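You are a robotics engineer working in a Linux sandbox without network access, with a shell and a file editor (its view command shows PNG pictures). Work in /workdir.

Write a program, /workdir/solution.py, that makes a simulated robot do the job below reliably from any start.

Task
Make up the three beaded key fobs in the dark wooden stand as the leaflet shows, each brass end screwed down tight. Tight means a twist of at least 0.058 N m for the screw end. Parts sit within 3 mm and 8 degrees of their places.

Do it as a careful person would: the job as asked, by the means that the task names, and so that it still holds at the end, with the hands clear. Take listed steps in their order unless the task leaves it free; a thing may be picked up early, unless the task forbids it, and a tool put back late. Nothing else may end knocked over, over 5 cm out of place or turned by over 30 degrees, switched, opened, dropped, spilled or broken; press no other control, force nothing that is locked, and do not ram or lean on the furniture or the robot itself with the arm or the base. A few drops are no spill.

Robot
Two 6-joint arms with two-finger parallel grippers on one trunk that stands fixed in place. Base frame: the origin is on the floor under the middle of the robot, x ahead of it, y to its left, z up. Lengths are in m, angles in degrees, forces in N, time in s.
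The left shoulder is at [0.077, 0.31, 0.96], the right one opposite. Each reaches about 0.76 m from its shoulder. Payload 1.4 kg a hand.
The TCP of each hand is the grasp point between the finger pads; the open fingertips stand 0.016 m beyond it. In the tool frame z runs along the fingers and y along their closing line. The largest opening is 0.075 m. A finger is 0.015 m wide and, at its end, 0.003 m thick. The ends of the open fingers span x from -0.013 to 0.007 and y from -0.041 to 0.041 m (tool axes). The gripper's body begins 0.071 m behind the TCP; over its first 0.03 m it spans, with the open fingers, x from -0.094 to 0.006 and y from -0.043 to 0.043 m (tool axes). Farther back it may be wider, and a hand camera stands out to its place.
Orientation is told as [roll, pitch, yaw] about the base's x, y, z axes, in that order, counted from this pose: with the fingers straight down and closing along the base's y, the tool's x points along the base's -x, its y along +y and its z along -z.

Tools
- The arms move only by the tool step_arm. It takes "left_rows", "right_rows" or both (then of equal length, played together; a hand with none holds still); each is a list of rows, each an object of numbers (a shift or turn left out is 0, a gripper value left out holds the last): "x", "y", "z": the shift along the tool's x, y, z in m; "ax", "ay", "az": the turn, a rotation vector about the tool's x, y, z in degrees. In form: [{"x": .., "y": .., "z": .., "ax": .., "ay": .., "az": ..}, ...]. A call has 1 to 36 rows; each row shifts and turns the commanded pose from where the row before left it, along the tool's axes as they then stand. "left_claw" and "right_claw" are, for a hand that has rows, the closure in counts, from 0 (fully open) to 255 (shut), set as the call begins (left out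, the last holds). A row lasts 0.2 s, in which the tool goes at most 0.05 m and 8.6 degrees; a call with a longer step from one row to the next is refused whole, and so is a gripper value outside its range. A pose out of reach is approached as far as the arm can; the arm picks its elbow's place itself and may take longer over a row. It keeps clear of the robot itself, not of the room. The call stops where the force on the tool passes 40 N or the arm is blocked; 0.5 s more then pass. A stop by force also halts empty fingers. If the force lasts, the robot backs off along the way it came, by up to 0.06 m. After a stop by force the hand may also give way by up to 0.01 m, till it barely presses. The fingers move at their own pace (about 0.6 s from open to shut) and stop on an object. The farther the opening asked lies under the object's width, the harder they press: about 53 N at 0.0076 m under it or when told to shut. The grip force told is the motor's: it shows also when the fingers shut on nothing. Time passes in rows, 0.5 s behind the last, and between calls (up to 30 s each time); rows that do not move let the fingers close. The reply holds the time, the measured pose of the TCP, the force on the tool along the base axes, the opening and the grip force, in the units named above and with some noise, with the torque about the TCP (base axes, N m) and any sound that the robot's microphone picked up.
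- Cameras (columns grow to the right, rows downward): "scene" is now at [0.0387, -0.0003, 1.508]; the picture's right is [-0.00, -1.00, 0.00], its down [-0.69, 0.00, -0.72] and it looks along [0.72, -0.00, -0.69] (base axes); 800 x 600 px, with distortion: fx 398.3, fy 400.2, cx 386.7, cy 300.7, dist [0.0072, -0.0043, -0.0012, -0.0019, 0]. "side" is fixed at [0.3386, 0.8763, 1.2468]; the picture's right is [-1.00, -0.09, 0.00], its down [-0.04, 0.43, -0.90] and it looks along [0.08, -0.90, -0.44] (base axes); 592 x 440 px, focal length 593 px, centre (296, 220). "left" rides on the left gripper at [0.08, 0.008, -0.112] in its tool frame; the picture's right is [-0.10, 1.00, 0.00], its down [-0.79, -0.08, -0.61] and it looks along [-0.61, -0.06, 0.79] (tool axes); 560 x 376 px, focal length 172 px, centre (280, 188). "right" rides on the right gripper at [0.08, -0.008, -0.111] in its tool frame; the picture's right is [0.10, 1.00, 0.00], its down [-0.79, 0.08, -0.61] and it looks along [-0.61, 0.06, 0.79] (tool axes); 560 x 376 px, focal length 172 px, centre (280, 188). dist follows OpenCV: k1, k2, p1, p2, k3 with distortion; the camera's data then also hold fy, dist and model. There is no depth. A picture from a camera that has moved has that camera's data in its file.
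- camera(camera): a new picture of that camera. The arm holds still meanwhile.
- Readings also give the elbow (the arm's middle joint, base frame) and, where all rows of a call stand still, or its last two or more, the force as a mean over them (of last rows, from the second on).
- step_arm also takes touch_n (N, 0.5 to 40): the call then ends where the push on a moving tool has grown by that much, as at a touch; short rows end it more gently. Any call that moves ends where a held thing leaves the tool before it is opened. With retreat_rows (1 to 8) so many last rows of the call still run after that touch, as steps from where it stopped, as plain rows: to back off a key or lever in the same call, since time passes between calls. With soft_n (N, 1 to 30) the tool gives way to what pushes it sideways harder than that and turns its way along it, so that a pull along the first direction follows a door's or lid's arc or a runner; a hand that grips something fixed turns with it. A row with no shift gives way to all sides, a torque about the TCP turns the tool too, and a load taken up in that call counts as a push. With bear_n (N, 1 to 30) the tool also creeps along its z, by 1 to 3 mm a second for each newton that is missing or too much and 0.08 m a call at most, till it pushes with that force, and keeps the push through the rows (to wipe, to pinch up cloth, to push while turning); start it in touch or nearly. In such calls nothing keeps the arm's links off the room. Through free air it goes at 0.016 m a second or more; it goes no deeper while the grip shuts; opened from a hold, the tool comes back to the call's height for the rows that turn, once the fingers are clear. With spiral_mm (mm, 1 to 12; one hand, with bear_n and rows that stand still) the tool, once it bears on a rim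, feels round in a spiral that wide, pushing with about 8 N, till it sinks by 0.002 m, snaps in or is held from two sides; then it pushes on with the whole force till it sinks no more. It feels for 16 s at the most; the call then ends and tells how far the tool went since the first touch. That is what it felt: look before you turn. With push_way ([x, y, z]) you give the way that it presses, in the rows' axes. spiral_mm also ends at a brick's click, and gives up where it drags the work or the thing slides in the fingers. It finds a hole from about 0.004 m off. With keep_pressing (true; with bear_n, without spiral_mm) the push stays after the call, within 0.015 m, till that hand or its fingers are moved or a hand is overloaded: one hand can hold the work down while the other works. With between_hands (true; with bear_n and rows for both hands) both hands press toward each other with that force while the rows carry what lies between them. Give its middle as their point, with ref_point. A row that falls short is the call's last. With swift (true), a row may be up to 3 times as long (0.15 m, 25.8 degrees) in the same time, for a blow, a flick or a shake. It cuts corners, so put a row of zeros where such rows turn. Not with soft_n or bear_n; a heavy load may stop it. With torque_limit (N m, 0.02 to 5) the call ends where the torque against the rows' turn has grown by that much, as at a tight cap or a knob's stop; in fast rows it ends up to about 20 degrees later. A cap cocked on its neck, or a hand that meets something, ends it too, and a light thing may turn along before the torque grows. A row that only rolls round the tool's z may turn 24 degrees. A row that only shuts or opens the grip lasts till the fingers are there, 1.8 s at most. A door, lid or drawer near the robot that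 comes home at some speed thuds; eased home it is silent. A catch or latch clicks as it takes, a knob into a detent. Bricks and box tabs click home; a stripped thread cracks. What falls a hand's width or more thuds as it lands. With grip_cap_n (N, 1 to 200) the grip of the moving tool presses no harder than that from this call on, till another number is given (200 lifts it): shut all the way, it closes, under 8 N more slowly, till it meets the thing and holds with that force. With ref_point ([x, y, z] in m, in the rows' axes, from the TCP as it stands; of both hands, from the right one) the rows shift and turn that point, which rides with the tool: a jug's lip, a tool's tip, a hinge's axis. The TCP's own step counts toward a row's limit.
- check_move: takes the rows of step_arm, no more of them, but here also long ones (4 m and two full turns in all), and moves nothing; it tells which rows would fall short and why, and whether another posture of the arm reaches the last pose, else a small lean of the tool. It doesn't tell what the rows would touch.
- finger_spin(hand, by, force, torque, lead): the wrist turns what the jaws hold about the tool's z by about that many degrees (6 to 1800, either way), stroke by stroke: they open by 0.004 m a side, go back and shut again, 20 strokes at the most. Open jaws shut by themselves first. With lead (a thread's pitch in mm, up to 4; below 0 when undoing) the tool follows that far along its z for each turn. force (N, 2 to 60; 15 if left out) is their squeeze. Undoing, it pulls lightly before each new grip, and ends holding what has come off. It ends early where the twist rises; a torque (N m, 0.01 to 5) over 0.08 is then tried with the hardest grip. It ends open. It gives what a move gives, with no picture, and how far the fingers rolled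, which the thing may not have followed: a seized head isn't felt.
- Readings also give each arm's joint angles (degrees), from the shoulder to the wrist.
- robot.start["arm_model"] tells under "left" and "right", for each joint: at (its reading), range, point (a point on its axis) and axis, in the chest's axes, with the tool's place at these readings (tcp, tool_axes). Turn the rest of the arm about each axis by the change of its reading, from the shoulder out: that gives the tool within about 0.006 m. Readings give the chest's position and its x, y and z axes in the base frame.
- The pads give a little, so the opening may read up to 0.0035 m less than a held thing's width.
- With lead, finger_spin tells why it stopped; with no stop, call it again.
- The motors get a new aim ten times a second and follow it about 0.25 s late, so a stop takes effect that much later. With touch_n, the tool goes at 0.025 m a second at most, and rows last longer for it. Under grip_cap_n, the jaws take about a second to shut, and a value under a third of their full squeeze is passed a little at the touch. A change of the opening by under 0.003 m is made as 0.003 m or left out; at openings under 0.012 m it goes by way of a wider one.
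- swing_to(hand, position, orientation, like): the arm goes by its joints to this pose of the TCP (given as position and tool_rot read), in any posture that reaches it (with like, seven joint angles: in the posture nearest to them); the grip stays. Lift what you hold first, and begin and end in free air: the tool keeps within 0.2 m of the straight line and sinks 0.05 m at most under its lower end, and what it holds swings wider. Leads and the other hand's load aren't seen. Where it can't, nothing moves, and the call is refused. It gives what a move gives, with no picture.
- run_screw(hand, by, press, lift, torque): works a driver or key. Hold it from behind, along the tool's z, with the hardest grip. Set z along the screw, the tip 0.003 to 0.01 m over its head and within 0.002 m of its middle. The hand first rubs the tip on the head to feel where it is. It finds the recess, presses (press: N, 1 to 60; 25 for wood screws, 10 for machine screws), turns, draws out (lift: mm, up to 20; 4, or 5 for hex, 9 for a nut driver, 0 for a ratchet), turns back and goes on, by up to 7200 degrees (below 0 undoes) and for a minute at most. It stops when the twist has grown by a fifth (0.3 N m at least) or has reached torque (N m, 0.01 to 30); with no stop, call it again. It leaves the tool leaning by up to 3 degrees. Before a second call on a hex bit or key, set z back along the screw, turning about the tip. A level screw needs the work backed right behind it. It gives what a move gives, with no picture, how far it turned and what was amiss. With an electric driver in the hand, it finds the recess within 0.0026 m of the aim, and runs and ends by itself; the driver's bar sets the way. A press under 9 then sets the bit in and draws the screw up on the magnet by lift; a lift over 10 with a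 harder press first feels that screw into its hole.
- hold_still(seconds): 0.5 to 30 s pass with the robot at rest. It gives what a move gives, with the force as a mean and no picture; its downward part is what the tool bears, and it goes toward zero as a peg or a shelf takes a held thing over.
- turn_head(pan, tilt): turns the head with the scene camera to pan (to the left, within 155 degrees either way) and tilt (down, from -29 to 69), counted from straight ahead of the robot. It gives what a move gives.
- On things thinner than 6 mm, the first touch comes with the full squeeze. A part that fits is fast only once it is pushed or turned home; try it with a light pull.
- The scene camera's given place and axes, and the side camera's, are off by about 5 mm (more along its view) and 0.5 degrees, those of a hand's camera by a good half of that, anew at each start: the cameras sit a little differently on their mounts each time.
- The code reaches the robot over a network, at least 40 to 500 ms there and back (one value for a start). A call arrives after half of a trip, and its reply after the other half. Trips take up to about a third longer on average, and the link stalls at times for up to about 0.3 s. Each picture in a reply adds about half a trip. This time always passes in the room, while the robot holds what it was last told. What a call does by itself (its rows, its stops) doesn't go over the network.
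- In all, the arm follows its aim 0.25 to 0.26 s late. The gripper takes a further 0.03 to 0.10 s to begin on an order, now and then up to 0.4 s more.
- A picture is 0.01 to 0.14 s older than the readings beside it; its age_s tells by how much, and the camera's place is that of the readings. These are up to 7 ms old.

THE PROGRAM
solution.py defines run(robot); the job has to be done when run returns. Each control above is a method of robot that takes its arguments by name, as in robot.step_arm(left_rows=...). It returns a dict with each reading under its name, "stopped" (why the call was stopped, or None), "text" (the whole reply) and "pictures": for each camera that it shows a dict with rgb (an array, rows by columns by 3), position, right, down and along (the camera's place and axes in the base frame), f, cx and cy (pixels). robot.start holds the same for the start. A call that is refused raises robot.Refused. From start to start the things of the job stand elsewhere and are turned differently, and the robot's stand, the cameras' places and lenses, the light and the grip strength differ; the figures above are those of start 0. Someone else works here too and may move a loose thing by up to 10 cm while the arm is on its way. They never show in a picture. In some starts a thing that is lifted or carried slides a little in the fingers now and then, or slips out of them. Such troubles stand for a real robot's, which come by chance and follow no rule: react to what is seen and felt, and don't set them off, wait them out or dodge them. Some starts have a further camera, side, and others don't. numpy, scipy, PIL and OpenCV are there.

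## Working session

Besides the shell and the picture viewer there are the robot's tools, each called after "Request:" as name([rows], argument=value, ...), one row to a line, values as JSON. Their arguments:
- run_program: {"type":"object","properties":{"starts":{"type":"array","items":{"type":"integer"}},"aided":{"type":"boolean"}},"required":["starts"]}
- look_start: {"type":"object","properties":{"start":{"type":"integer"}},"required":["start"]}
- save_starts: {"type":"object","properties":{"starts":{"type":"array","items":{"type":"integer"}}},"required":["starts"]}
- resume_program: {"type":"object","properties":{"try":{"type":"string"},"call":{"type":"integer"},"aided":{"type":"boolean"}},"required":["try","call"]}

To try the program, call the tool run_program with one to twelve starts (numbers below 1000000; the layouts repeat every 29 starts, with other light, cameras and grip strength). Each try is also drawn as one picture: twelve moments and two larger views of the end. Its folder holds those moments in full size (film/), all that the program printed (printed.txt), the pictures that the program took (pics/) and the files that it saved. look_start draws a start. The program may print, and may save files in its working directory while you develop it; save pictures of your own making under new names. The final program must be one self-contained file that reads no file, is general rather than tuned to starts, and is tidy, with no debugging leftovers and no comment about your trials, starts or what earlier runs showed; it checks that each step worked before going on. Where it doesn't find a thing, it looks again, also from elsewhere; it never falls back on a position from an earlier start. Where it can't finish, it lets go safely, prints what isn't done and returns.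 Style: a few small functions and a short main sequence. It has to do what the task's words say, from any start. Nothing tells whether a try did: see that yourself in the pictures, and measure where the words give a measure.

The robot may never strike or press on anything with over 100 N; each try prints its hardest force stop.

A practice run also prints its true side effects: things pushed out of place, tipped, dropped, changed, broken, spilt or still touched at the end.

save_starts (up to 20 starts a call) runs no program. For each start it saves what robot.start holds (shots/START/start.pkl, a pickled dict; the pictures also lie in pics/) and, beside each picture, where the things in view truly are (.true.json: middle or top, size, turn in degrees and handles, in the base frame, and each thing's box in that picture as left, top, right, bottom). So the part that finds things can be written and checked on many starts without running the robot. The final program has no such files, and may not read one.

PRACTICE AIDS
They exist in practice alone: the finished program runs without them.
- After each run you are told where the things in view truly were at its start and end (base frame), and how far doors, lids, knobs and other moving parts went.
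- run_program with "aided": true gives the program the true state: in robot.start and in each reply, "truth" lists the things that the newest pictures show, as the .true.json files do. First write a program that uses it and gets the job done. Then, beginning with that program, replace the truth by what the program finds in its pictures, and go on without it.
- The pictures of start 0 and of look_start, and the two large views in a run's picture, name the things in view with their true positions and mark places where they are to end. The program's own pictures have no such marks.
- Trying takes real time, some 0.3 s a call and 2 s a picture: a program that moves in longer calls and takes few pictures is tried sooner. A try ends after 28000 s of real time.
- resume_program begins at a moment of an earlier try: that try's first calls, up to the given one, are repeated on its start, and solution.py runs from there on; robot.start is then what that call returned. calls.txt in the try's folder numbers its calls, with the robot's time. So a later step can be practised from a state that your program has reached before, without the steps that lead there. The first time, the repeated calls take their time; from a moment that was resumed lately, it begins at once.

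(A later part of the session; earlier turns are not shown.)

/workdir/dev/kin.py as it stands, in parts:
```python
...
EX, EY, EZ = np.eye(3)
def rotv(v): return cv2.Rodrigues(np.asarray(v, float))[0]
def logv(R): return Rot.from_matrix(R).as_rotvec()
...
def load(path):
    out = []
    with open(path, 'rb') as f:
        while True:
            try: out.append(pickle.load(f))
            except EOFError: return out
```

Request:
run_program(starts=[0,11], aided=true)

```text
start 0: the program ran to its end; ended at 162 s after 115 calls; force stops 0; side effects: none; picture: runs/004_start0/film.png
truly, at the start (base frame, m): bead bar middle [0.472, 0.06, 0.789], turned -85.0 degrees; bead bar middle [0.476, 0.01, 0.789], turned -85.0 degrees; bead bar middle [0.481, -0.04, 0.789], turned -85.0 degrees; black disc bead middle [0.558, 0.319, 0.749], turned 65.0 degrees; orange barrel bead middle [0.449, -0.261, 0.751], turned 111.0 degrees; white disc bead middle [0.514, -0.285, 0.749], turned 111.0 degrees; orange barrel bead middle [0.469, -0.307, 0.751], turned 111.0 degrees; black disc bead middle [0.513, 0.336, 0.749], turned 65.0 degrees; blue barrel bead middle [0.494, -0.246, 0.751], turned 111.0 degrees; white barrel bead middle [0.536, 0.272, 0.751], turned 65.0 degrees; red barrel bead middle [0.494, 0.294, 0.751], turned 65.0 degrees; blue barrel bead middle [0.586, -0.204, 0.751], turned 111.0 degrees; green barrel bead middle [0.445, 0.312, 0.751], turned 65.0 degrees; yellow barrel bead middle [0.601, -0.254, 0.751], turned 111.0 degrees; brown barrel bead middle [0.605, 0.299, 0.751], turned 65.0 degrees; green barrel bead middle [0.537, -0.225, 0.751], turned 111.0 degrees
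truly, at the end (base frame, m): bead bar middle [0.472, 0.06, 0.789], turned -85.0 degrees; bead bar middle [0.476, 0.01, 0.789], turned -85.0 degrees; bead bar middle [0.481, -0.04, 0.789], turned -85.0 degrees; black disc bead middle [0.558, 0.319, 0.749], turned 65.0 degrees; orange barrel bead middle [0.449, -0.261, 0.751], turned 111.0 degrees; white disc bead middle [0.514, -0.285, 0.749], turned 111.0 degrees; orange barrel bead middle [0.469, -0.307, 0.751], turned 111.0 degrees; black disc bead middle [0.513, 0.336, 0.749], turned 65.0 degrees; blue barrel bead middle [0.494, -0.246, 0.751], turned 111.0 degrees; white barrel bead middle [0.536, 0.272, 0.751], turned 65.0 degrees; red barrel bead middle [0.494, 0.294, 0.751], turned 65.0 degrees; blue barrel bead middle [0.586, -0.204, 0.751], turned 111.0 degrees; green barrel bead middle [0.445, 0.312, 0.751], turned 65.0 degrees; yellow barrel bead middle [0.601, -0.254, 0.751], turned 111.0 degrees; brown barrel bead middle [0.605, 0.299, 0.751], turned 65.0 degrees; green barrel bead middle [0.537, -0.225, 0.751], turned 111.0 degrees
1.5] gap 0.075 None t 104.0
right cmd [ 0.5284 -0.2376  0.8929] err [ 0.5  0.4 -3.1] rot [-0.6  0.9 -0.1] f [ 6.5  1.6 -0.6] gap 0.075 None t 107.3
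right cmd [ 0.4519 -0.0481  0.8925] err [ 0.8 -0.2  3.7] rot [ 0.6 -0.8 -0.1] f [-3.2 -1.7 -1.1] gap 0.075 None t 110.3
right cmd [ 0.4911 -0.2083  0.9089] err [ 0.2 -2.1 -3.2] rot [-0.4  0.6  0.4] f [5.  0.8 0.6] gap 0.075 None t 112.8
right cmd [0.5848 0.038  0.8929] err [-0.5  4.3  5. ] rot [ 0.2 -0.5 -0. ] f [-10.9  -7.6  -1.2] gap 0.075 None t 116.1
right cmd [ 0.5341 -0.0839  0.8965] err [ 0.4 -1.4 -4.3] rot [-0.4  0.4 -0.4] f [8.8 4.  0.7] gap 0.075 None t 118.6
right cmd [0.5242 0.0149 0.9223] err [-0.1 -1.7 -1.1] rot [-0.1  0.2  0.3] f [ 1.4  0.5 -1.1] gap 0.075 None t 120.9
right cmd [ 0.4529 -0.2378  0.922 ] err [-0.3  2.1  2.1] rot [ 0.2 -0.3  0.3] f [ 4.4  0.5 -0.1] gap 0.075 None t 124.3
right cmd [ 0.5285 -0.1362  0.9265] err [-0.4 -2.5  2.4] rot [ 0.4 -0.4  0.1] f [-3.3 -2.6 -1.8] gap 0.075 None t 126.6
right cmd [ 0.4887 -0.0274  0.9298] err [ 2.7 -0.2  0. ] rot [-0.1  0.1 -0.7] f [-1.7 -2.  -0.8] gap 0.075 None t 129.9
right cmd [ 0.4961 -0.2096  0.8935] err [ 0.5 -0.  -3.6] rot [-0.4  0.4  0.9] f [ 4.   0.9 -0.4] gap 0.075 None t 132.7
right cmd [ 0.4951 -0.0987  0.8945] err [-2.2 -0.7 -0.1] rot [ 0.3  0.  -0.1] f [-8.5 -3.7 -2.4] gap 0.075 None t 135.2
right cmd [ 0.554  -0.2011  0.8956] err [ 0.6  0.8 -0.3] rot [ 0.  -0.1 -0.2] f [ 5.2  1.2 -0.1] gap 0.075 None t 137.8
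right cmd [ 0.5967 -0.1985  0.907 ] err [-1.6  1.5  4.6] rot [-0.2 -0.4 -0.3] f [-4.5  0.4 -0.6] gap 0.075 None t 139.4
right cmd [ 0.5107 -0.1686  0.9266] err [ 2.2 -0.4 -4.1] rot [-0.   0.5  0.3] f [7.4 1.  0.2] gap 0.075 None t 141.5
right cmd [ 0.22 -0.3   0.95] err [0.1 0.5 3.4] rot [ 0.  -0.5  0.1] f [3.  1.3 1.8] gap 0.075 None t 145.4
left cmd [0.45 0.02 0.93] err [-0.1  2.5  0.4] rot [-0.1  0.4  0.1] f [-2.4  2.7 -1.1] gap 0.075 None t 149.3
left cmd [0.45 0.02 0.93] err [ 1.2 -0.6  0. ] rot [ 0.1 -0.2 -0. ] f [-1.7  1.1 -1.1] gap 0.075 None t 150.1
right cmd [ 0.36 -0.1   0.93] err [-0.1 -2.7 -0.5] rot [ 0.   0.1 -0.6] f [ 0.1 -0.2  1.8] gap 0.075 None t 154.6
right cmd [ 0.44 -0.07  0.93] err [-0.4  2.6  0.2] rot [ 0.1 -0.3  0.3] f [-2.3 -0.2 -0.3] gap 0.075 None t 156.5
left cmd [0.4512 0.0194 0.93  ] err [ 0.3  0.6 -0.2] rot [ 0.1 -0.   0.2] f [-1.2  1.1 -0.2] gap 0.0163 None t 158.8
left cmd [0.4515 0.02   0.9298] err [ 0.  -0.1  0. ] rot [0. 0. 0.] f [-1.7  1.  -0.4] gap 0.0 None t 161.6
real 146.5139455795288

start 11: the program ran to its end; ended at 210 s after 115 calls; force stops 0; side effects: none; picture: runs/004_start11/film.png
truly, at the start (base frame, m): bead bar middle [0.547, 0.116, 0.789], turned -81.0 degrees; bead bar middle [0.554, 0.066, 0.789], turned -81.0 degrees; bead bar middle [0.562, 0.017, 0.789], turned -81.0 degrees; black disc bead middle [0.573, 0.289, 0.749], turned 97.0 degrees; orange barrel bead middle [0.493, -0.303, 0.751], turned 122.0 degrees; white disc bead middle [0.562, -0.314, 0.749], turned 122.0 degrees; orange barrel bead middle [0.521, -0.344, 0.751], turned 122.0 degrees; black disc bead middle [0.526, 0.28, 0.749], turned 97.0 degrees; blue barrel bead middle [0.535, -0.28, 0.751], turned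 122.0 degrees; white barrel bead middle [0.58, 0.238, 0.751], turned 97.0 degrees; red barrel bead middle [0.533, 0.234, 0.751], turned 97.0 degrees; blue barrel bead middle [0.616, -0.221, 0.751], turned 122.0 degrees; green barrel bead middle [0.482, 0.223, 0.751], turned 97.0 degrees; yellow barrel bead middle [0.641, -0.267, 0.751], turned 122.0 degrees; brown barrel bead middle [0.624, 0.298, 0.751], turned 97.0 degrees; green barrel bead middle [0.572, -0.251, 0.751], turned 122.0 degrees
truly, at the end (base frame, m): bead bar middle [0.547, 0.116, 0.789], turned -81.0 degrees; bead bar middle [0.554, 0.066, 0.789], turned -81.0 degrees; bead bar middle [0.562, 0.017, 0.789], turned -81.0 degrees; black disc bead middle [0.573, 0.289, 0.749], turned 97.0 degrees; orange barrel bead middle [0.493, -0.303, 0.751], turned 122.0 degrees; white disc bead middle [0.562, -0.314, 0.749], turned 122.0 degrees; orange barrel bead middle [0.521, -0.344, 0.751], turned 122.0 degrees; black disc bead middle [0.526, 0.28, 0.749], turned 97.0 degrees; blue barrel bead middle [0.535, -0.28, 0.751], turned 122.0 degrees; white barrel bead middle [0.58, 0.238, 0.751], turned 97.0 degrees; red barrel bead middle [0.533, 0.234, 0.751], turned 97.0 degrees; blue barrel bead middle [0.616, -0.221, 0.751], turned 122.0 degrees; green barrel bead middle [0.482, 0.223, 0.751], turned 97.0 degrees; yellow barrel bead middle [0.641, -0.267, 0.751], turned 122.0 degrees; brown barrel bead middle [0.624, 0.298, 0.751], turned 97.0 degrees; green barrel bead middle [0.572, -0.251, 0.751], turned 122.0 degrees
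751 None t 132.7
right cmd [ 0.5284 -0.2376  0.8929] err [ 0.3  2.7 -3.7] rot [-0.4  0.7 -0. ] f [ 4.1  1.2 -0.6] gap 0.0751 None t 136.8
right cmd [ 0.4519 -0.0481  0.8925] err [-3.1 -0.6  5. ] rot [ 0.4 -0.6  0. ] f [-7.2 -5.4 -0.8] gap 0.0751 None t 141.1
right cmd [ 0.4911 -0.2083  0.9089] err [-2.1 -1.  -2.4] rot [-0.3  0.6  0.2] f [2.7 0.2 0.4] gap 0.0751 None t 144.5
right cmd [0.5848 0.038  0.8929] err [1.8 1.6 4.1] rot [ 0.3 -0.8  0.2] f [4.4 3.  0.3] gap 0.0751 None t 148.6
right cmd [ 0.5341 -0.0839  0.8965] err [ 1.  -0.3 -5.3] rot [-0.3  0.7 -0.1] f [-3.9 -1.4 -0.6] gap 0.0751 None t 151.9
right cmd [0.5242 0.0149 0.9223] err [ 1.6 -2.3  2.5] rot [-0.1 -0.1 -0.1] f [ 6.4  3.3 -0.6] gap 0.0751 None t 155.0
right cmd [ 0.4529 -0.2378  0.922 ] err [-1.4  1.7 -0.1] rot [ 0.2 -0.1  0.1] f [ 3.8  1.8 -0.3] gap 0.0751 None t 159.0
right cmd [ 0.5285 -0.1362  0.9265] err [-0.1 -1.8  1. ] rot [ 0.3 -0.2  0. ] f [-8.1 -2.6 -1.7] gap 0.0751 None t 162.0
right cmd [ 0.4887 -0.0274  0.9298] err [-0.   1.2  1.1] rot [ 0.2  0.1 -0.5] f [-7.6 -4.5 -2.2] gap 0.0751 None t 166.1
right cmd [ 0.4961 -0.2096  0.8935] err [ 0.5  2.  -3.8] rot [-0.5  0.4  0.5] f [5.2 1.2 0.9] gap 0.0751 None t 170.1
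right cmd [ 0.4951 -0.0987  0.8945] err [ 1.8 -0.8  5.6] rot [ 0.6 -0.6 -0.2] f [5.4 1.6 1.1] gap 0.0751 None t 173.5
right cmd [ 0.554  -0.2011  0.8956] err [-1.9 -1.1 -5. ] rot [-0.7  0.7 -0.1] f [ 2.4  2.2 -2.1] gap 0.0751 None t 176.8
right cmd [ 0.5967 -0.1985  0.907 ] err [-0.6  2.4  6.3] rot [ 0.2 -0.8  0. ] f [-4.2 -0.5 -0.8] gap 0.0751 None t 179.3
right cmd [ 0.5107 -0.1686  0.9266] err [ 3.5 -1.4 -3. ] rot [-0.1  0.6  0.4] f [2.7 0.6 0. ] gap 0.0751 None t 182.2
right cmd [ 0.22 -0.3   0.95] err [-3.5  0.   2. ] rot [ 0.3 -0.3 -0.1] f [2.4 0.2 1.1] gap 0.0751 None t 187.1
left cmd [0.45 0.02 0.93] err [ 0.4  3.6 -3.2] rot [0.2 0.7 0.4] f [-4.2  2.7 -1.3] gap 0.0751 None t 191.4
left cmd [0.45 0.02 0.93] err [ 0.  -0.9 -2. ] rot [ 0.1 -0.  -0. ] f [-0.4 -0.5 -0.6] gap 0.0751 None t 192.8
right cmd [ 0.36 -0.1   0.93] err [ 2.1 -1.1 -3.1] rot [-0.4  0.1 -0.6] f [ 0.9 -1.4 -1.2] gap 0.0751 None t 197.6
right cmd [ 0.44 -0.07  0.93] err [-3.7 -0.1 -0.7] rot [-0.   0.4  0.1] f [-6.6 -1.5 -2.5] gap 0.0751 None t 200.2
left cmd [0.45   0.0191 0.928 ] err [0.9 1.  0.2] rot [ 0.2 -0.2  0.3] f [-1.   0.5 -0.1] gap 0.0162 None t 203.3
left cmd [0.4509 0.0201 0.9282] err [ 0.  -0.9  1.8] rot [-0.1  0.   0. ] f [-0.8  0.7 -0.2] gap 0.0 None t 208.3
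real 174.18396496772766
```

```bash
cd /workdir; ls runs; cut -c1-220 runs/004_start0/printed.txt | tail -45; tail -1 runs/005_start11/printed.txt; grep TEXT runs/00[45]*/printed.txt
```

```text
002_start1
003_start0
004_start0
004_start11
left cmd [0.4965 0.1247 0.9298] err [ 2.1  1.8 -1.1] rot [-0.2 -0.1  0.6] f [ 2.5 -1.1 -0.3] gap 0.075 None t 41.7
left cmd [0.5564 0.0841 0.9112] err [-1.3  2.1  4.8] rot [-0.2 -0.5 -0.1] f [-5.5  2.9 -2. ] gap 0.075 None t 43.4
left cmd [0.5522 0.1547 0.9273] err [ 0.3 -3.1 -4.1] rot [ 0.4  0.3 -0.2] f [ 4.4 -1.2 -0.5] gap 0.075 None t 45.7
left cmd [0.5869 0.2394 0.8906] err [ 0.2 -1.6  1.3] rot [-0.3 -0.  -0.6] f [ 2.  -1.  -0.9] gap 0.075 None t 49.0
left cmd [0.517  0.0661 0.9272] err [2.7 0.9 1.3] rot [ 0.2 -0.2  0.9] f [-6.3  3.4 -2. ] gap 0.075 None t 52.9
left cmd [ 0.5306 -0.0706  0.9188] err [-1.8  1.6  0.9] rot [ 0.1 -0.1 -0.2] f [-7.1  4.8 -1.8] gap 0.075 None t 55.1
left cmd [0.5123 0.2266 0.8926] err [ 0.9 -3.2 -5.8] rot [-0.1  0.3 -0.3] f [-0.7  0.6  0.7] gap 0.075 None t 59.5
left cmd [0.482  0.062  0.9286] err [-0.7  2.8 -0.4] rot [0.2 0.3 0.1] f [ 6.7 -2.7  1.2] gap 0.075 None t 61.9
left cmd [0.4635 0.2131 0.899 ] err [ 0.4 -2.3  1.1] rot [-0.1 -0.4 -0.1] f [ 5.3 -2.   0.7] gap 0.075 None t 64.4
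left cmd [0.5255 0.1028 0.9224] err [0.9 0.3 4.4] rot [-0.3 -0.4 -0.2] f [-2.1  2.1 -0.6] gap 0.075 None t 66.7
left cmd [0.4943 0.19   0.9151] err [-1.4 -0.2 -4.9] rot [0.2 0.6 0.1] f [ 6.6 -1.5  0.1] gap 0.075 None t 69.0
left cmd [0.5195 0.116  0.9239] err [0.9 4.2 4.8] rot [-0.1 -0.5  0.6] f [-4.3  1.3 -2.1] gap 0.075 None t 72.3
left cmd [0.22 0.3  0.95] err [ 1.2 -3.  -1.3] rot [ 0.   0.1 -0.5] f [ 3.7 -1.3  2.8] gap 0.075 None t 76.3
right cmd [ 0.4218 -0.0405  0.8931] err [1.  0.6 2.7] rot [ 0.5 -0.3 -0.2] f [ 4.4  3.5 -0.4] gap 0.075 None t 80.2
right cmd [ 0.5465 -0.2315  0.8951] err [ 0.2 -1.2 -0.3] rot [-0.3  0.   0.2] f [-6.   0.  -1.3] gap 0.075 None t 83.3
right cmd [ 0.4885 -0.0618  0.9096] err [ 3.3 -2.9 -1.9] rot [-0.1  0.9 -0.3] f [ 1.9  1.1 -0.5] gap 0.075 None t 86.2
right cmd [ 0.4756 -0.009   0.9245] err [-2.9  1.1  5.1] rot [ 0.6 -0.8  0.3] f [-5.4 -3.5 -1.6] gap 0.075 None t 87.8
right cmd [ 0.482  -0.2483  0.9026] err [-1.2  0.8 -2.4] rot [-0.5  0.4  0.3] f [3.9 1.2 0. ] gap 0.075 None t 91.7
right cmd [ 0.5662 -0.1404  0.9283] err [ 3.4 -0.8  5.2] rot [ 0.2 -0.8 -0.6] f [-4.2 -0.6 -0.9] gap 0.075 None t 94.8
right cmd [ 0.5749 -0.0016  0.8956] err [-3.9  0.5  0.8] rot [0.4 0.1 0.3] f [-3.5 -1.7  0.2] gap 0.075 None t 97.1
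right cmd [ 0.4501 -0.0505  0.9264] err [ 2.2 -0.6 -4.3] rot [-0.5  0.7 -0.2] f [-0.6  0.  -1.6] gap 0.075 None t 99.4
right cmd [ 0.4549 -0.0936  0.9109] err [ 0.7  1.  -0. ] rot [-0.1  0.4  0.1] f [1.5 1.  0.3] gap 0.075 None t 101.9
right cmd [0.4775 0.0181 0.9169] err [-1.2 -0.4  5.6] rot [ 0.5 -1.  -0.2] f [-3.9 -3.5 -1.5] gap 0.075 None t 104.0
right cmd [ 0.5284 -0.2376  0.8929] err [ 0.5  0.4 -3.1] rot [-0.6  0.9 -0.1] f [ 6.5  1.6 -0.6] gap 0.075 None t 107.3
right cmd [ 0.4519 -0.0481  0.8925] err [ 0.8 -0.2  3.7] rot [ 0.6 -0.8 -0.1] f [-3.2 -1.7 -1.1] gap 0.075 None t 110.3
right cmd [ 0.4911 -0.2083  0.9089] err [ 0.2 -2.1 -3.2] rot [-0.4  0.6  0.4] f [5.  0.8 0.6] gap 0.075 None t 112.8
right cmd [0.5848 0.038  0.8929] err [-0.5  4.3  5. ] rot [ 0.2 -0.5 -0. ] f [-10.9  -7.6  -1.2] gap 0.075 None t 116.1
right cmd [ 0.5341 -0.0839  0.8965] err [ 0.4 -1.4 -4.3] rot [-0.4  0.4 -0.4] f [8.8 4.  0.7] gap 0.075 None t 118.6
right cmd [0.5242 0.0149 0.9223] err [-0.1 -1.7 -1.1] rot [-0.1  0.2  0.3] f [ 1.4  0.5 -1.1] gap 0.075 None t 120.9
right cmd [ 0.4529 -0.2378  0.922 ] err [-0.3  2.1  2.1] rot [ 0.2 -0.3  0.3] f [ 4.4  0.5 -0.1] gap 0.075 None t 124.3
right cmd [ 0.5285 -0.1362  0.9265] err [-0.4 -2.5  2.4] rot [ 0.4 -0.4  0.1] f [-3.3 -2.6 -1.8] gap 0.075 None t 126.6
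right cmd [ 0.4887 -0.0274  0.9298] err [ 2.7 -0.2  0. ] rot [-0.1  0.1 -0.7] f [-1.7 -2.  -0.8] gap 0.075 None t 129.9
right cmd [ 0.4961 -0.2096  0.8935] err [ 0.5 -0.  -3.6] rot [-0.4  0.4  0.9] f [ 4.   0.9 -0.4] gap 0.075 None t 132.7
right cmd [ 0.4951 -0.0987  0.8945] err [-2.2 -0.7 -0.1] rot [ 0.3  0.  -0.1] f [-8.5 -3.7 -2.4] gap 0.075 None t 135.2
right cmd [ 0.554  -0.2011  0.8956] err [ 0.6  0.8 -0.3] rot [ 0.  -0.1 -0.2] f [ 5.2  1.2 -0.1] gap 0.075 None t 137.8
right cmd [ 0.5967 -0.1985  0.907 ] err [-1.6  1.5  4.6] rot [-0.2 -0.4 -0.3] f [-4.5  0.4 -0.6] gap 0.075 None t 139.4
right cmd [ 0.5107 -0.1686  0.9266] err [ 2.2 -0.4 -4.1] rot [-0.   0.5  0.3] f [7.4 1.  0.2] gap 0.075 None t 141.5
right cmd [ 0.22 -0.3   0.95] err [0.1 0.5 3.4] rot [ 0.  -0.5  0.1] f [3.  1.3 1.8] gap 0.075 None t 145.4
left cmd [0.45 0.02 0.93] err [-0.1  2.5  0.4] rot [-0.1  0.4  0.1] f [-2.4  2.7 -1.1] gap 0.075 None t 149.3
left cmd [0.45 0.02 0.93] err [ 1.2 -0.6  0. ] rot [ 0.1 -0.2 -0. ] f [-1.7  1.1 -1.1] gap 0.075 None t 150.1
right cmd [ 0.36 -0.1   0.93] err [-0.1 -2.7 -0.5] rot [ 0.   0.1 -0.6] f [ 0.1 -0.2  1.8] gap 0.075 None t 154.6
right cmd [ 0.44 -0.07  0.93] err [-0.4  2.6  0.2] rot [ 0.1 -0.3  0.3] f [-2.3 -0.2 -0.3] gap 0.075 None t 156.5
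left cmd [0.4512 0.0194 0.93  ] err [ 0.3  0.6 -0.2] rot [ 0.1 -0.   0.2] f [-1.2  1.1 -0.2] gap 0.0163 None t 158.8
left cmd [0.4515 0.02   0.9298] err [ 0.  -0.1  0. ] rot [0. 0. 0.] f [-1.7  1.  -0.4] gap 0.0 None t 161.6
real 146.5139455795288tail: cannot open 'runs/005_start11/printed.txt' for reading: No such file or directory
```

```bash
cd /workdir; cat > v/a.py <<'E'
import sys; sys.path.insert(0,'dev')
from kin import *
L=load('runs/004_start0/log.pkl')
sel=[l for l in L if l['tag'] in('look','own')]
ims=[cv2.resize(l['pic']['rgb'][::-1,::-1],None,fx=1.6,fy=1.6,interpolation=cv2.INTER_CUBIC) for l in sel]
ims=[(255*(i/255.)**0.6).astype(np.uint8) for i in ims]
cv2.imwrite('v/a.png',np.vstack([np.hstack(ims[k:k+2]) for k in (0,2,4)])[:,:,::-1])
o=[l for l in L if l['cam'] in('side','scene')]
cv2.imwrite('v/b.png',np.hstack([o[0]['pic']['rgb'],cv2.resize((255*(o[1]['pic']['rgb']/255.)**0.6).astype(np.uint8),(807,600))])[:,:,::-1])
E
python3 v/a.py
```

```text
(no output)
```

View /workdir/v/a.png

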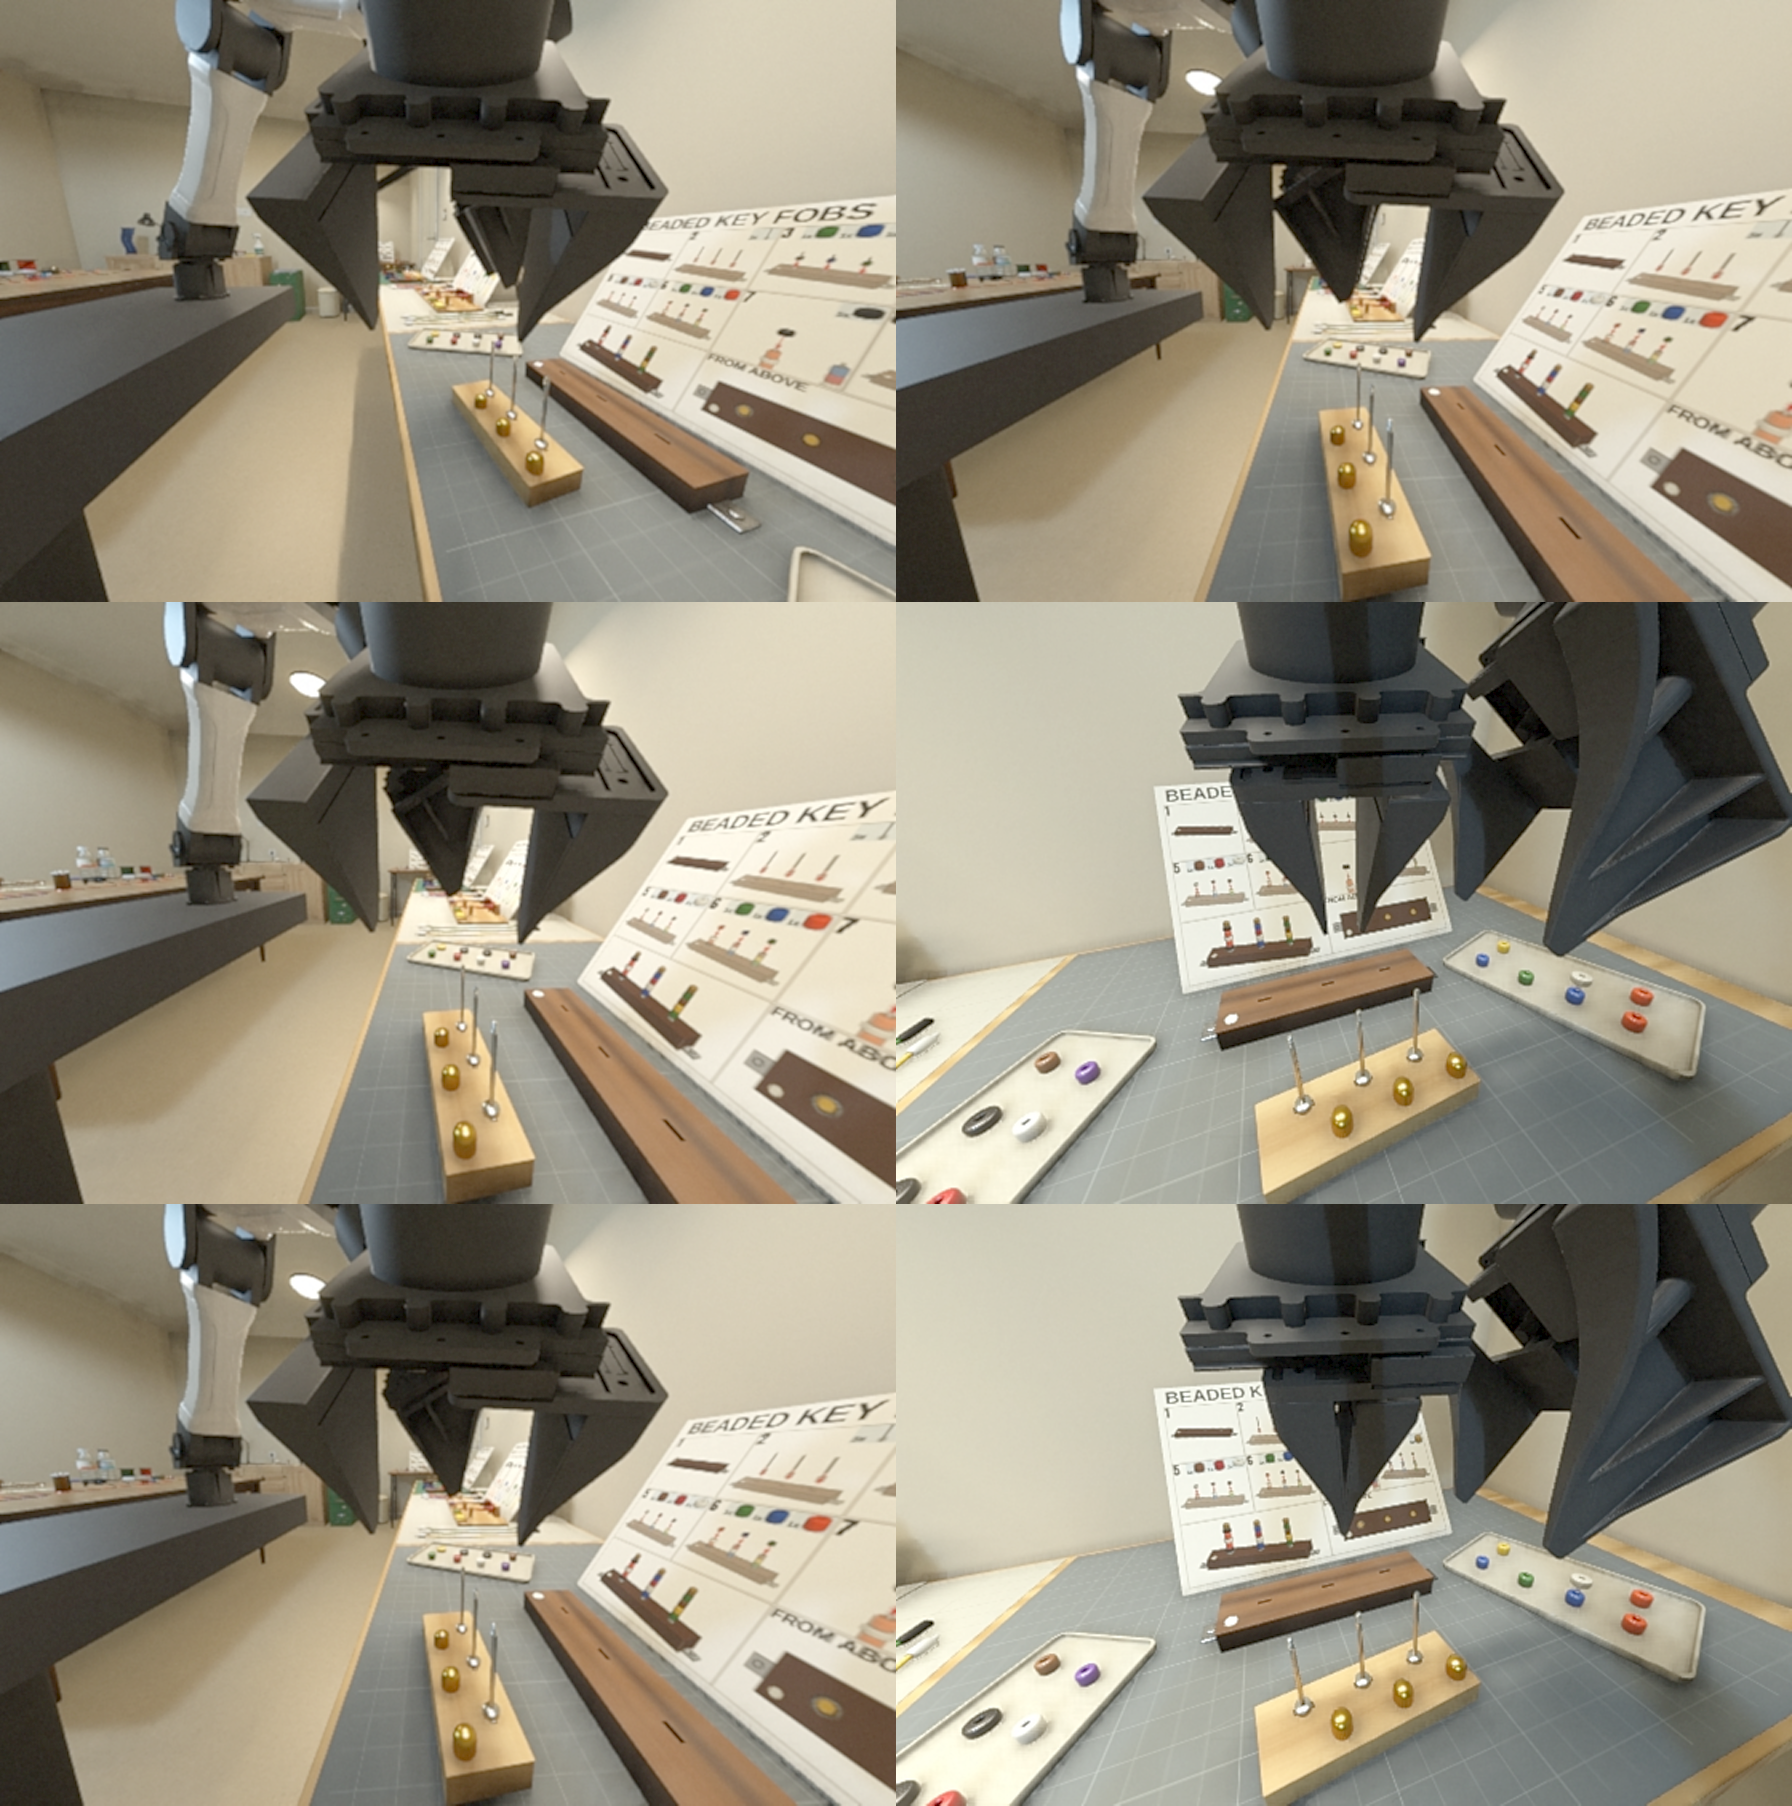

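View /workdir/v/b.png

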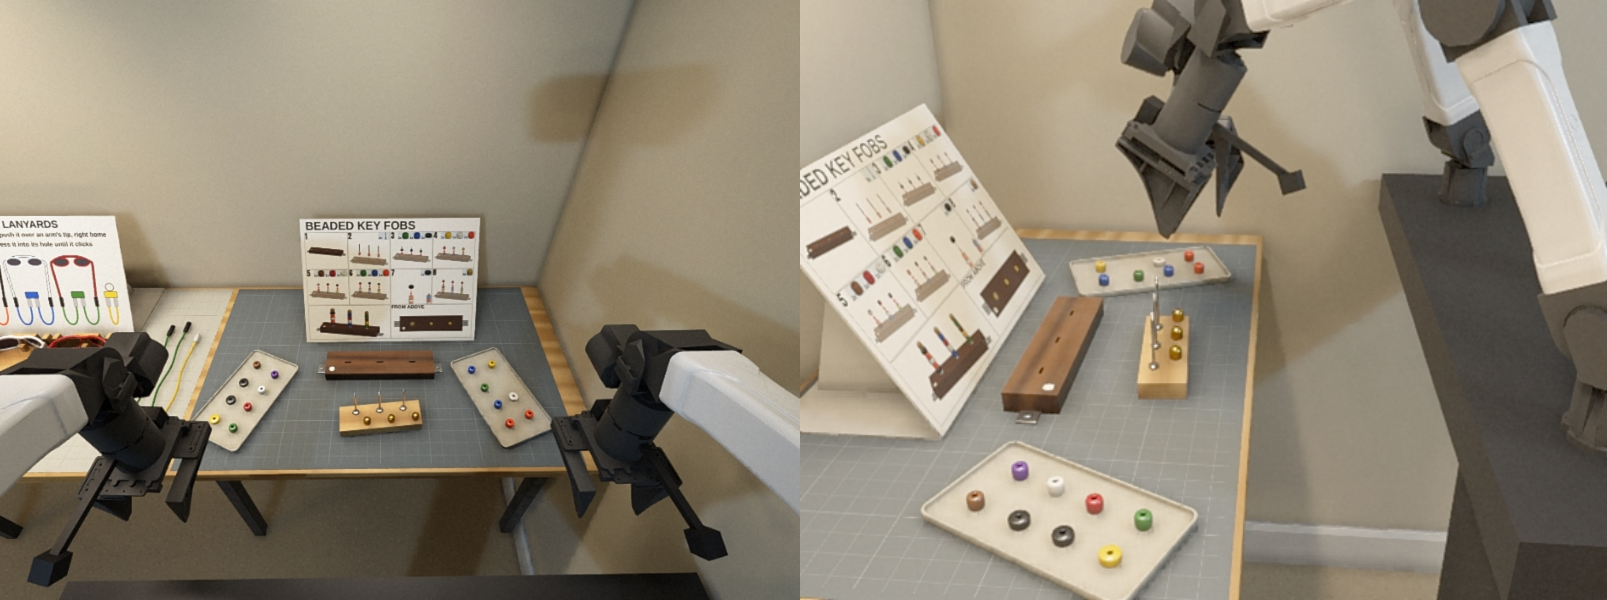

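```bash
cd /workdir; cat > dev/grid.py <<'E'
from kin import *
from scipy import ndimage as ndi
def sample(img, uv):
    uv = np.asarray(uv, np.float32); sh = uv.shape[:-1]; flat = uv.reshape(-1, 2); n = len(flat)
    pad = np.zeros((-(-n // 1024) * 1024, 2), np.float32); pad[:n] = flat
    out = cv2.remap(img, pad.reshape(-1, 1024, 2), None, cv2.INTER_LINEAR, borderMode=cv2.BORDER_REPLICATE)
    return out.reshape((-1,) + img.shape[2:])[:n].reshape(sh + img.shape[2:])
def ridges(rgb):
    img = rgb.astype(np.float32); g = np.log(img.mean(2) + 10)
    s = 1.0
    gx, gy = ndi.gaussian_filter(g, s, order=(0, 1)), ndi.gaussian_filter(g, s, order=(1, 0))
    xx, yy, xy = (ndi.gaussian_filter(g, s, order=o) for o in ((0, 2), (2, 0), (1, 1)))
    root = np.hypot((xx - yy) / 2, xy); lam = (xx + yy) / 2 - root
    ang = 0.5 * np.arctan2(-2 * xy, yy - xx); nx, ny = np.cos(ang), np.sin(ang)
    t = -(gx * nx + gy * ny) / np.minimum(lam, -1e-6)
    soft = cv2.GaussianBlur(img, (0, 0), 1.5)
    rough = ndi.maximum_filter(np.hypot(gx, gy), 5)
    chroma = (soft.max(2) - soft.min(2)) / (soft.mean(2) + 1)
    ok = (lam < -0.006) & (np.abs(t) < 0.55) & (rough < 0.075) & (chroma < 0.35) & (soft.mean(2) > 45)
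    ok[:3] = ok[-3:] = False; ok[:, :3] = ok[:, -3:] = False
    w = np.where(ok, -lam, 0)
    c2, s2 = cv2.GaussianBlur(w * np.cos(2 * ang), (0, 0), 2.5), cv2.GaussianBlur(w * np.sin(2 * ang), (0, 0), 2.5)
    lab, n = ndi.label(ok, np.ones((3, 3))); ok &= np.bincount(lab.ravel())[lab] >= 4
    v, u = np.nonzero(ok)
    a = 0.5 * np.arctan2(s2, c2)[ok]
    return np.stack([u + (t * nx)[ok], v + (t * ny)[ok]], 1), np.stack([np.cos(a), np.sin(a)], 1), -lam[ok]
F, CX, CY = 172.5, 279.5, 187.5
def camR(p): 
    U, _, V = np.linalg.svd(np.array([p['right'], p['down'], p['along']]).T); return U @ V
def rays(uv, f=F): return np.c_[(uv[:, 0] - CX) / f, (uv[:, 1] - CY) / f, np.ones(len(uv))]
def orient(uv, nrm, w, R, c, z0):
    d = rays(uv); n = np.cross(d, np.c_[-nrm[:, 1], nrm[:, 0], np.zeros(len(uv))]); n /= np.linalg.norm(n, axis=1)[:, None]
    dw = d @ R.T; X = c + dw * ((z0 - c[2]) / np.minimum(dw[:, 2], -1e-3))[:, None]
    keep = (np.linalg.norm(X - c, axis=1) < 0.36) & (dw[:, 2] < -0.2)
    n, w = n[keep], np.minimum(w[keep], 0.02)
    for sc in (0.12, 0.08, 0.05, 0.04, 0.03, 0.03):
        m = n @ R.T; ax = (np.abs(m[:, 1]) < np.abs(m[:, 0])).astype(int); e = m[np.arange(len(m)), ax]
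        J = np.cross(m, np.eye(3)[ax]); ww = w / (1 + (e / sc) ** 2) ** 2
        R = rotv(-np.linalg.solve(J.T @ (J * ww[:, None]) + 1e-3 * np.eye(3), J.T @ (ww * e))) @ R
    return R, keep
def families(uv, nrm, R):
    d = rays(uv); n = np.cross(d, np.c_[-nrm[:, 1], nrm[:, 0], np.zeros(len(uv))]); n /= np.linalg.norm(n, axis=1)[:, None]
    m = np.abs(n @ R.T)
    return (m[:, 1] > m[:, 0]).astype(int), m[:, :2].min(1) < 0.15
def phase(uv, nrm, w, R, h0, pitch):
    ax, ok = families(uv, nrm, R); dw = rays(uv) @ R.T
    ok &= dw[:, 2] < -0.3 * np.linalg.norm(dw, axis=1)
    xy = dw[ok, :2] / -dw[ok, 2:]; ax, w = ax[ok], np.minimum(w[ok], 0.02)
    hs = h0 + np.arange(-0.025, 0.025, 0.0004)
    S = np.array([np.exp(2j * np.pi * np.outer(hs, xy[ax == k, k]) / pitch) @ w[ax == k] for k in (0, 1)])
    i = np.abs(S).sum(0).argmax()
    return hs[i], -np.angle(S[:, i]) / (2 * np.pi) * pitch, np.abs(S[:, i]) / w.sum()
def refine(uv, nrm, w, R, c, pitch, scales=(3, 2, 1.2, 0.8, 0.6, 0.5, 0.5)):
    ax, ok = families(uv, nrm, R); d = rays(uv)[ok]; ax, w = ax[ok], np.minimum(w[ok], 0.02) / 0.02; idx = np.arange(len(d))
    for sc in scales:
        dw = d @ R.T; t = -c[2] / np.minimum(dw[:, 2], -1e-3); X = c + dw * t[:, None]
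        k = np.round(X[idx, ax] / pitch) * pitch
        E = np.eye(3)[ax]; n = E * c[2] + np.outer(k - c[ax], EZ)
        px = F / np.linalg.norm((n @ R)[:, :2], axis=1)
        e = (n * dw).sum(1) * px
        J = np.c_[np.cross(dw, n), -E[:, :2] * dw[:, 2:], dw[idx, ax]] * px[:, None]
        spacing = np.abs(pitch * dw[:, 2]) * px
        ww = w / (1 + (e / sc) ** 2) ** 2 * (spacing > 7) * (t * np.linalg.norm(dw, axis=1) < 0.4)
        H = J.T @ (J * ww[:, None]); dx = -np.linalg.solve(H + np.eye(6), J.T @ (ww * e))
        R = rotv(dx[:3]) @ R; c = c + dx[3:]
    use = (spacing > 7) & (t * np.linalg.norm(dw, axis=1) < 0.4)
    inl = use & (np.abs(e) < 0.7)
    return R, c, H, inl, use, uv[ok], ax, k
E
cat > v/a.py <<'E'
import sys; sys.path.insert(0,'dev')
from grid import *
L=[l for l in load('runs/004_start0/log.pkl') if l['tag']=='cal']
ims=[]
for i,l in enumerate(L):
    p=l['pic']; uv,nrm,w=ridges(p['rgb']); R0_=camR(p); c=p['position']
    R,keep=orient(uv,nrm,w,R0_,c,0.741)
    h,ph,q=phase(uv[keep],nrm[keep],w[keep],R,c[2]-0.741,0.025)
    R2,c2,H,inl,use,u2,ax,k=refine(uv,nrm,w,R,np.array([*ph,h]),0.025)
    if i%3==0: print(i,l['cam'],len(uv),np.degrees(logv(R@R0_.T)).round(2),np.degrees(logv(R2@R0_.T)).round(2),round(c[2]-0.741,4),round(h,4),c2,((c2[:2]-c[:2])%0.025),q.round(2),inl.sum(),use.sum())
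    if i in (0,10,30,40):
        im=cv2.resize(p['rgb'],None,fx=1.6,fy=1.6)
        for (u,v),a,b in zip(u2,inl,use):
            if b: im[int(v*1.6+.5),int(u*1.6+.5)]=(0,255,0) if a else (255,0,0)
        ims.append(im[::-1,::-1])
cv2.imwrite('v/a.png',np.vstack([np.hstack(ims[:2]),np.hstack(ims[2:])])[:,:,::-1])
E
python3 v/a.py
```

```text
0 left 2998 [-0.25 -0.18 -2.17] [ 0.51 -1.17 -1.07] 0.1816 0.171 [ 0.0002 -0.0092  0.1715] [0.0086 0.0166] [0.35 0.41] 1121 1620
3 left 3406 [ 1.97 -2.23 -0.99] [ 1.51 -0.06 -1.35] 0.2252 0.2134 [0.0132 0.0097 0.2193] [0.014  0.0185] [0.44 0.45] 1082 1436
6 left 5446 [-1.47 -0.99 -1.63] [ 0.95  1.38 -1.68] 0.2511 0.2389 [-0.0029 -0.0087  0.2465] [0.0152 0.0189] [0.42 0.45] 1707 2537
9 left 5192 [ 1.36  0.11 -1.72] [-0.01  0.2  -1.69] 0.2676 0.2606 [-0.0031  0.0169  0.2593] [0.0146 0.021 ] [0.47 0.47] 1638 2189
12 left 4466 [-3.4   0.01 -1.63] [-3.2   1.05 -2.41] 0.2479 0.2429 [ 0.0079 -0.0069  0.2487] [0.0081 0.0128] [0.29 0.39] 564 1594
15 left 3234 [ 0.81 -2.35 -1.69] [ 0.98  0.91 -1.52] 0.1636 0.1486 [0.0034 0.0099 0.1617] [0.0022 0.0162] [0.39 0.31] 1000 1484
18 left 4595 [-1.29 -0.67 -1.64] [-0.14  1.39 -2.38] 0.238 0.2274 [-0.0022 -0.0152  0.2337] [0.0122 0.0179] [0.37 0.51] 1438 2123
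21 left 5814 [ 1.64 -0.36 -1.56] [ 1.33  1.05 -1.44] 0.2597 0.2535 [ 0.008  -0.0102  0.2556] [0.0125 0.0145] [0.43 0.47] 1558 2342
24 right 4534 [-4.64  3.76  1.23] [-3.3   4.68  1.37] 0.2292 0.2262 [-0.0044  0.0041  0.2278] [0.0017 0.004 ] [0.48 0.43] 1470 1938
27 right 3270 [-0.9   5.72  2.23] [-2.55  3.48  1.33] 0.2428 0.2342 [0.0004 0.0125 0.2328] [0.0203 0.0028] [0.47 0.38] 919 1399
30 right 4001 [-2.22  4.09  1.62] [-3.16  3.95  1.  ] 0.1923 0.1837 [-0.0124  0.0148  0.1846] [0.0149 0.0051] [0.35 0.43] 1384 2158
33 right 4857 [-3.9   4.05  1.44] [-4.37  4.34  1.13] 0.2291 0.2237 [0.0067 0.0141 0.2249] [0.0224 0.0021] [0.5  0.46] 1270 1941
36 right 4492 [-1.88  4.7   1.23] [-1.38  5.26  0.94] 0.1989 0.1927 [ 0.0017 -0.      0.1938] [0.0178 0.0149] [0.44 0.45] 1657 2304
39 right 4071 [-3.98  3.82  1.55] [-4.13  3.65  0.68] 0.1922 0.182 [0.0066 0.0086 0.1827] [0.0168 0.0036] [0.44 0.51] 1343 1909
42 right 4129 [-1.7   6.55  2.37] [-2.6   3.58  1.02] 0.2471 0.2405 [-0.0214  0.0057  0.2388] [0.0185 0.0032] [0.48 0.41] 1095 1635
45 right 4308 [-1.94  3.42  0.61] [-1.63  5.64  1.26] 0.1818 0.1716 [-0.0034  0.0051  0.1778] [0.0148 0.0121] [0.44 0.43] 1455 2117
```

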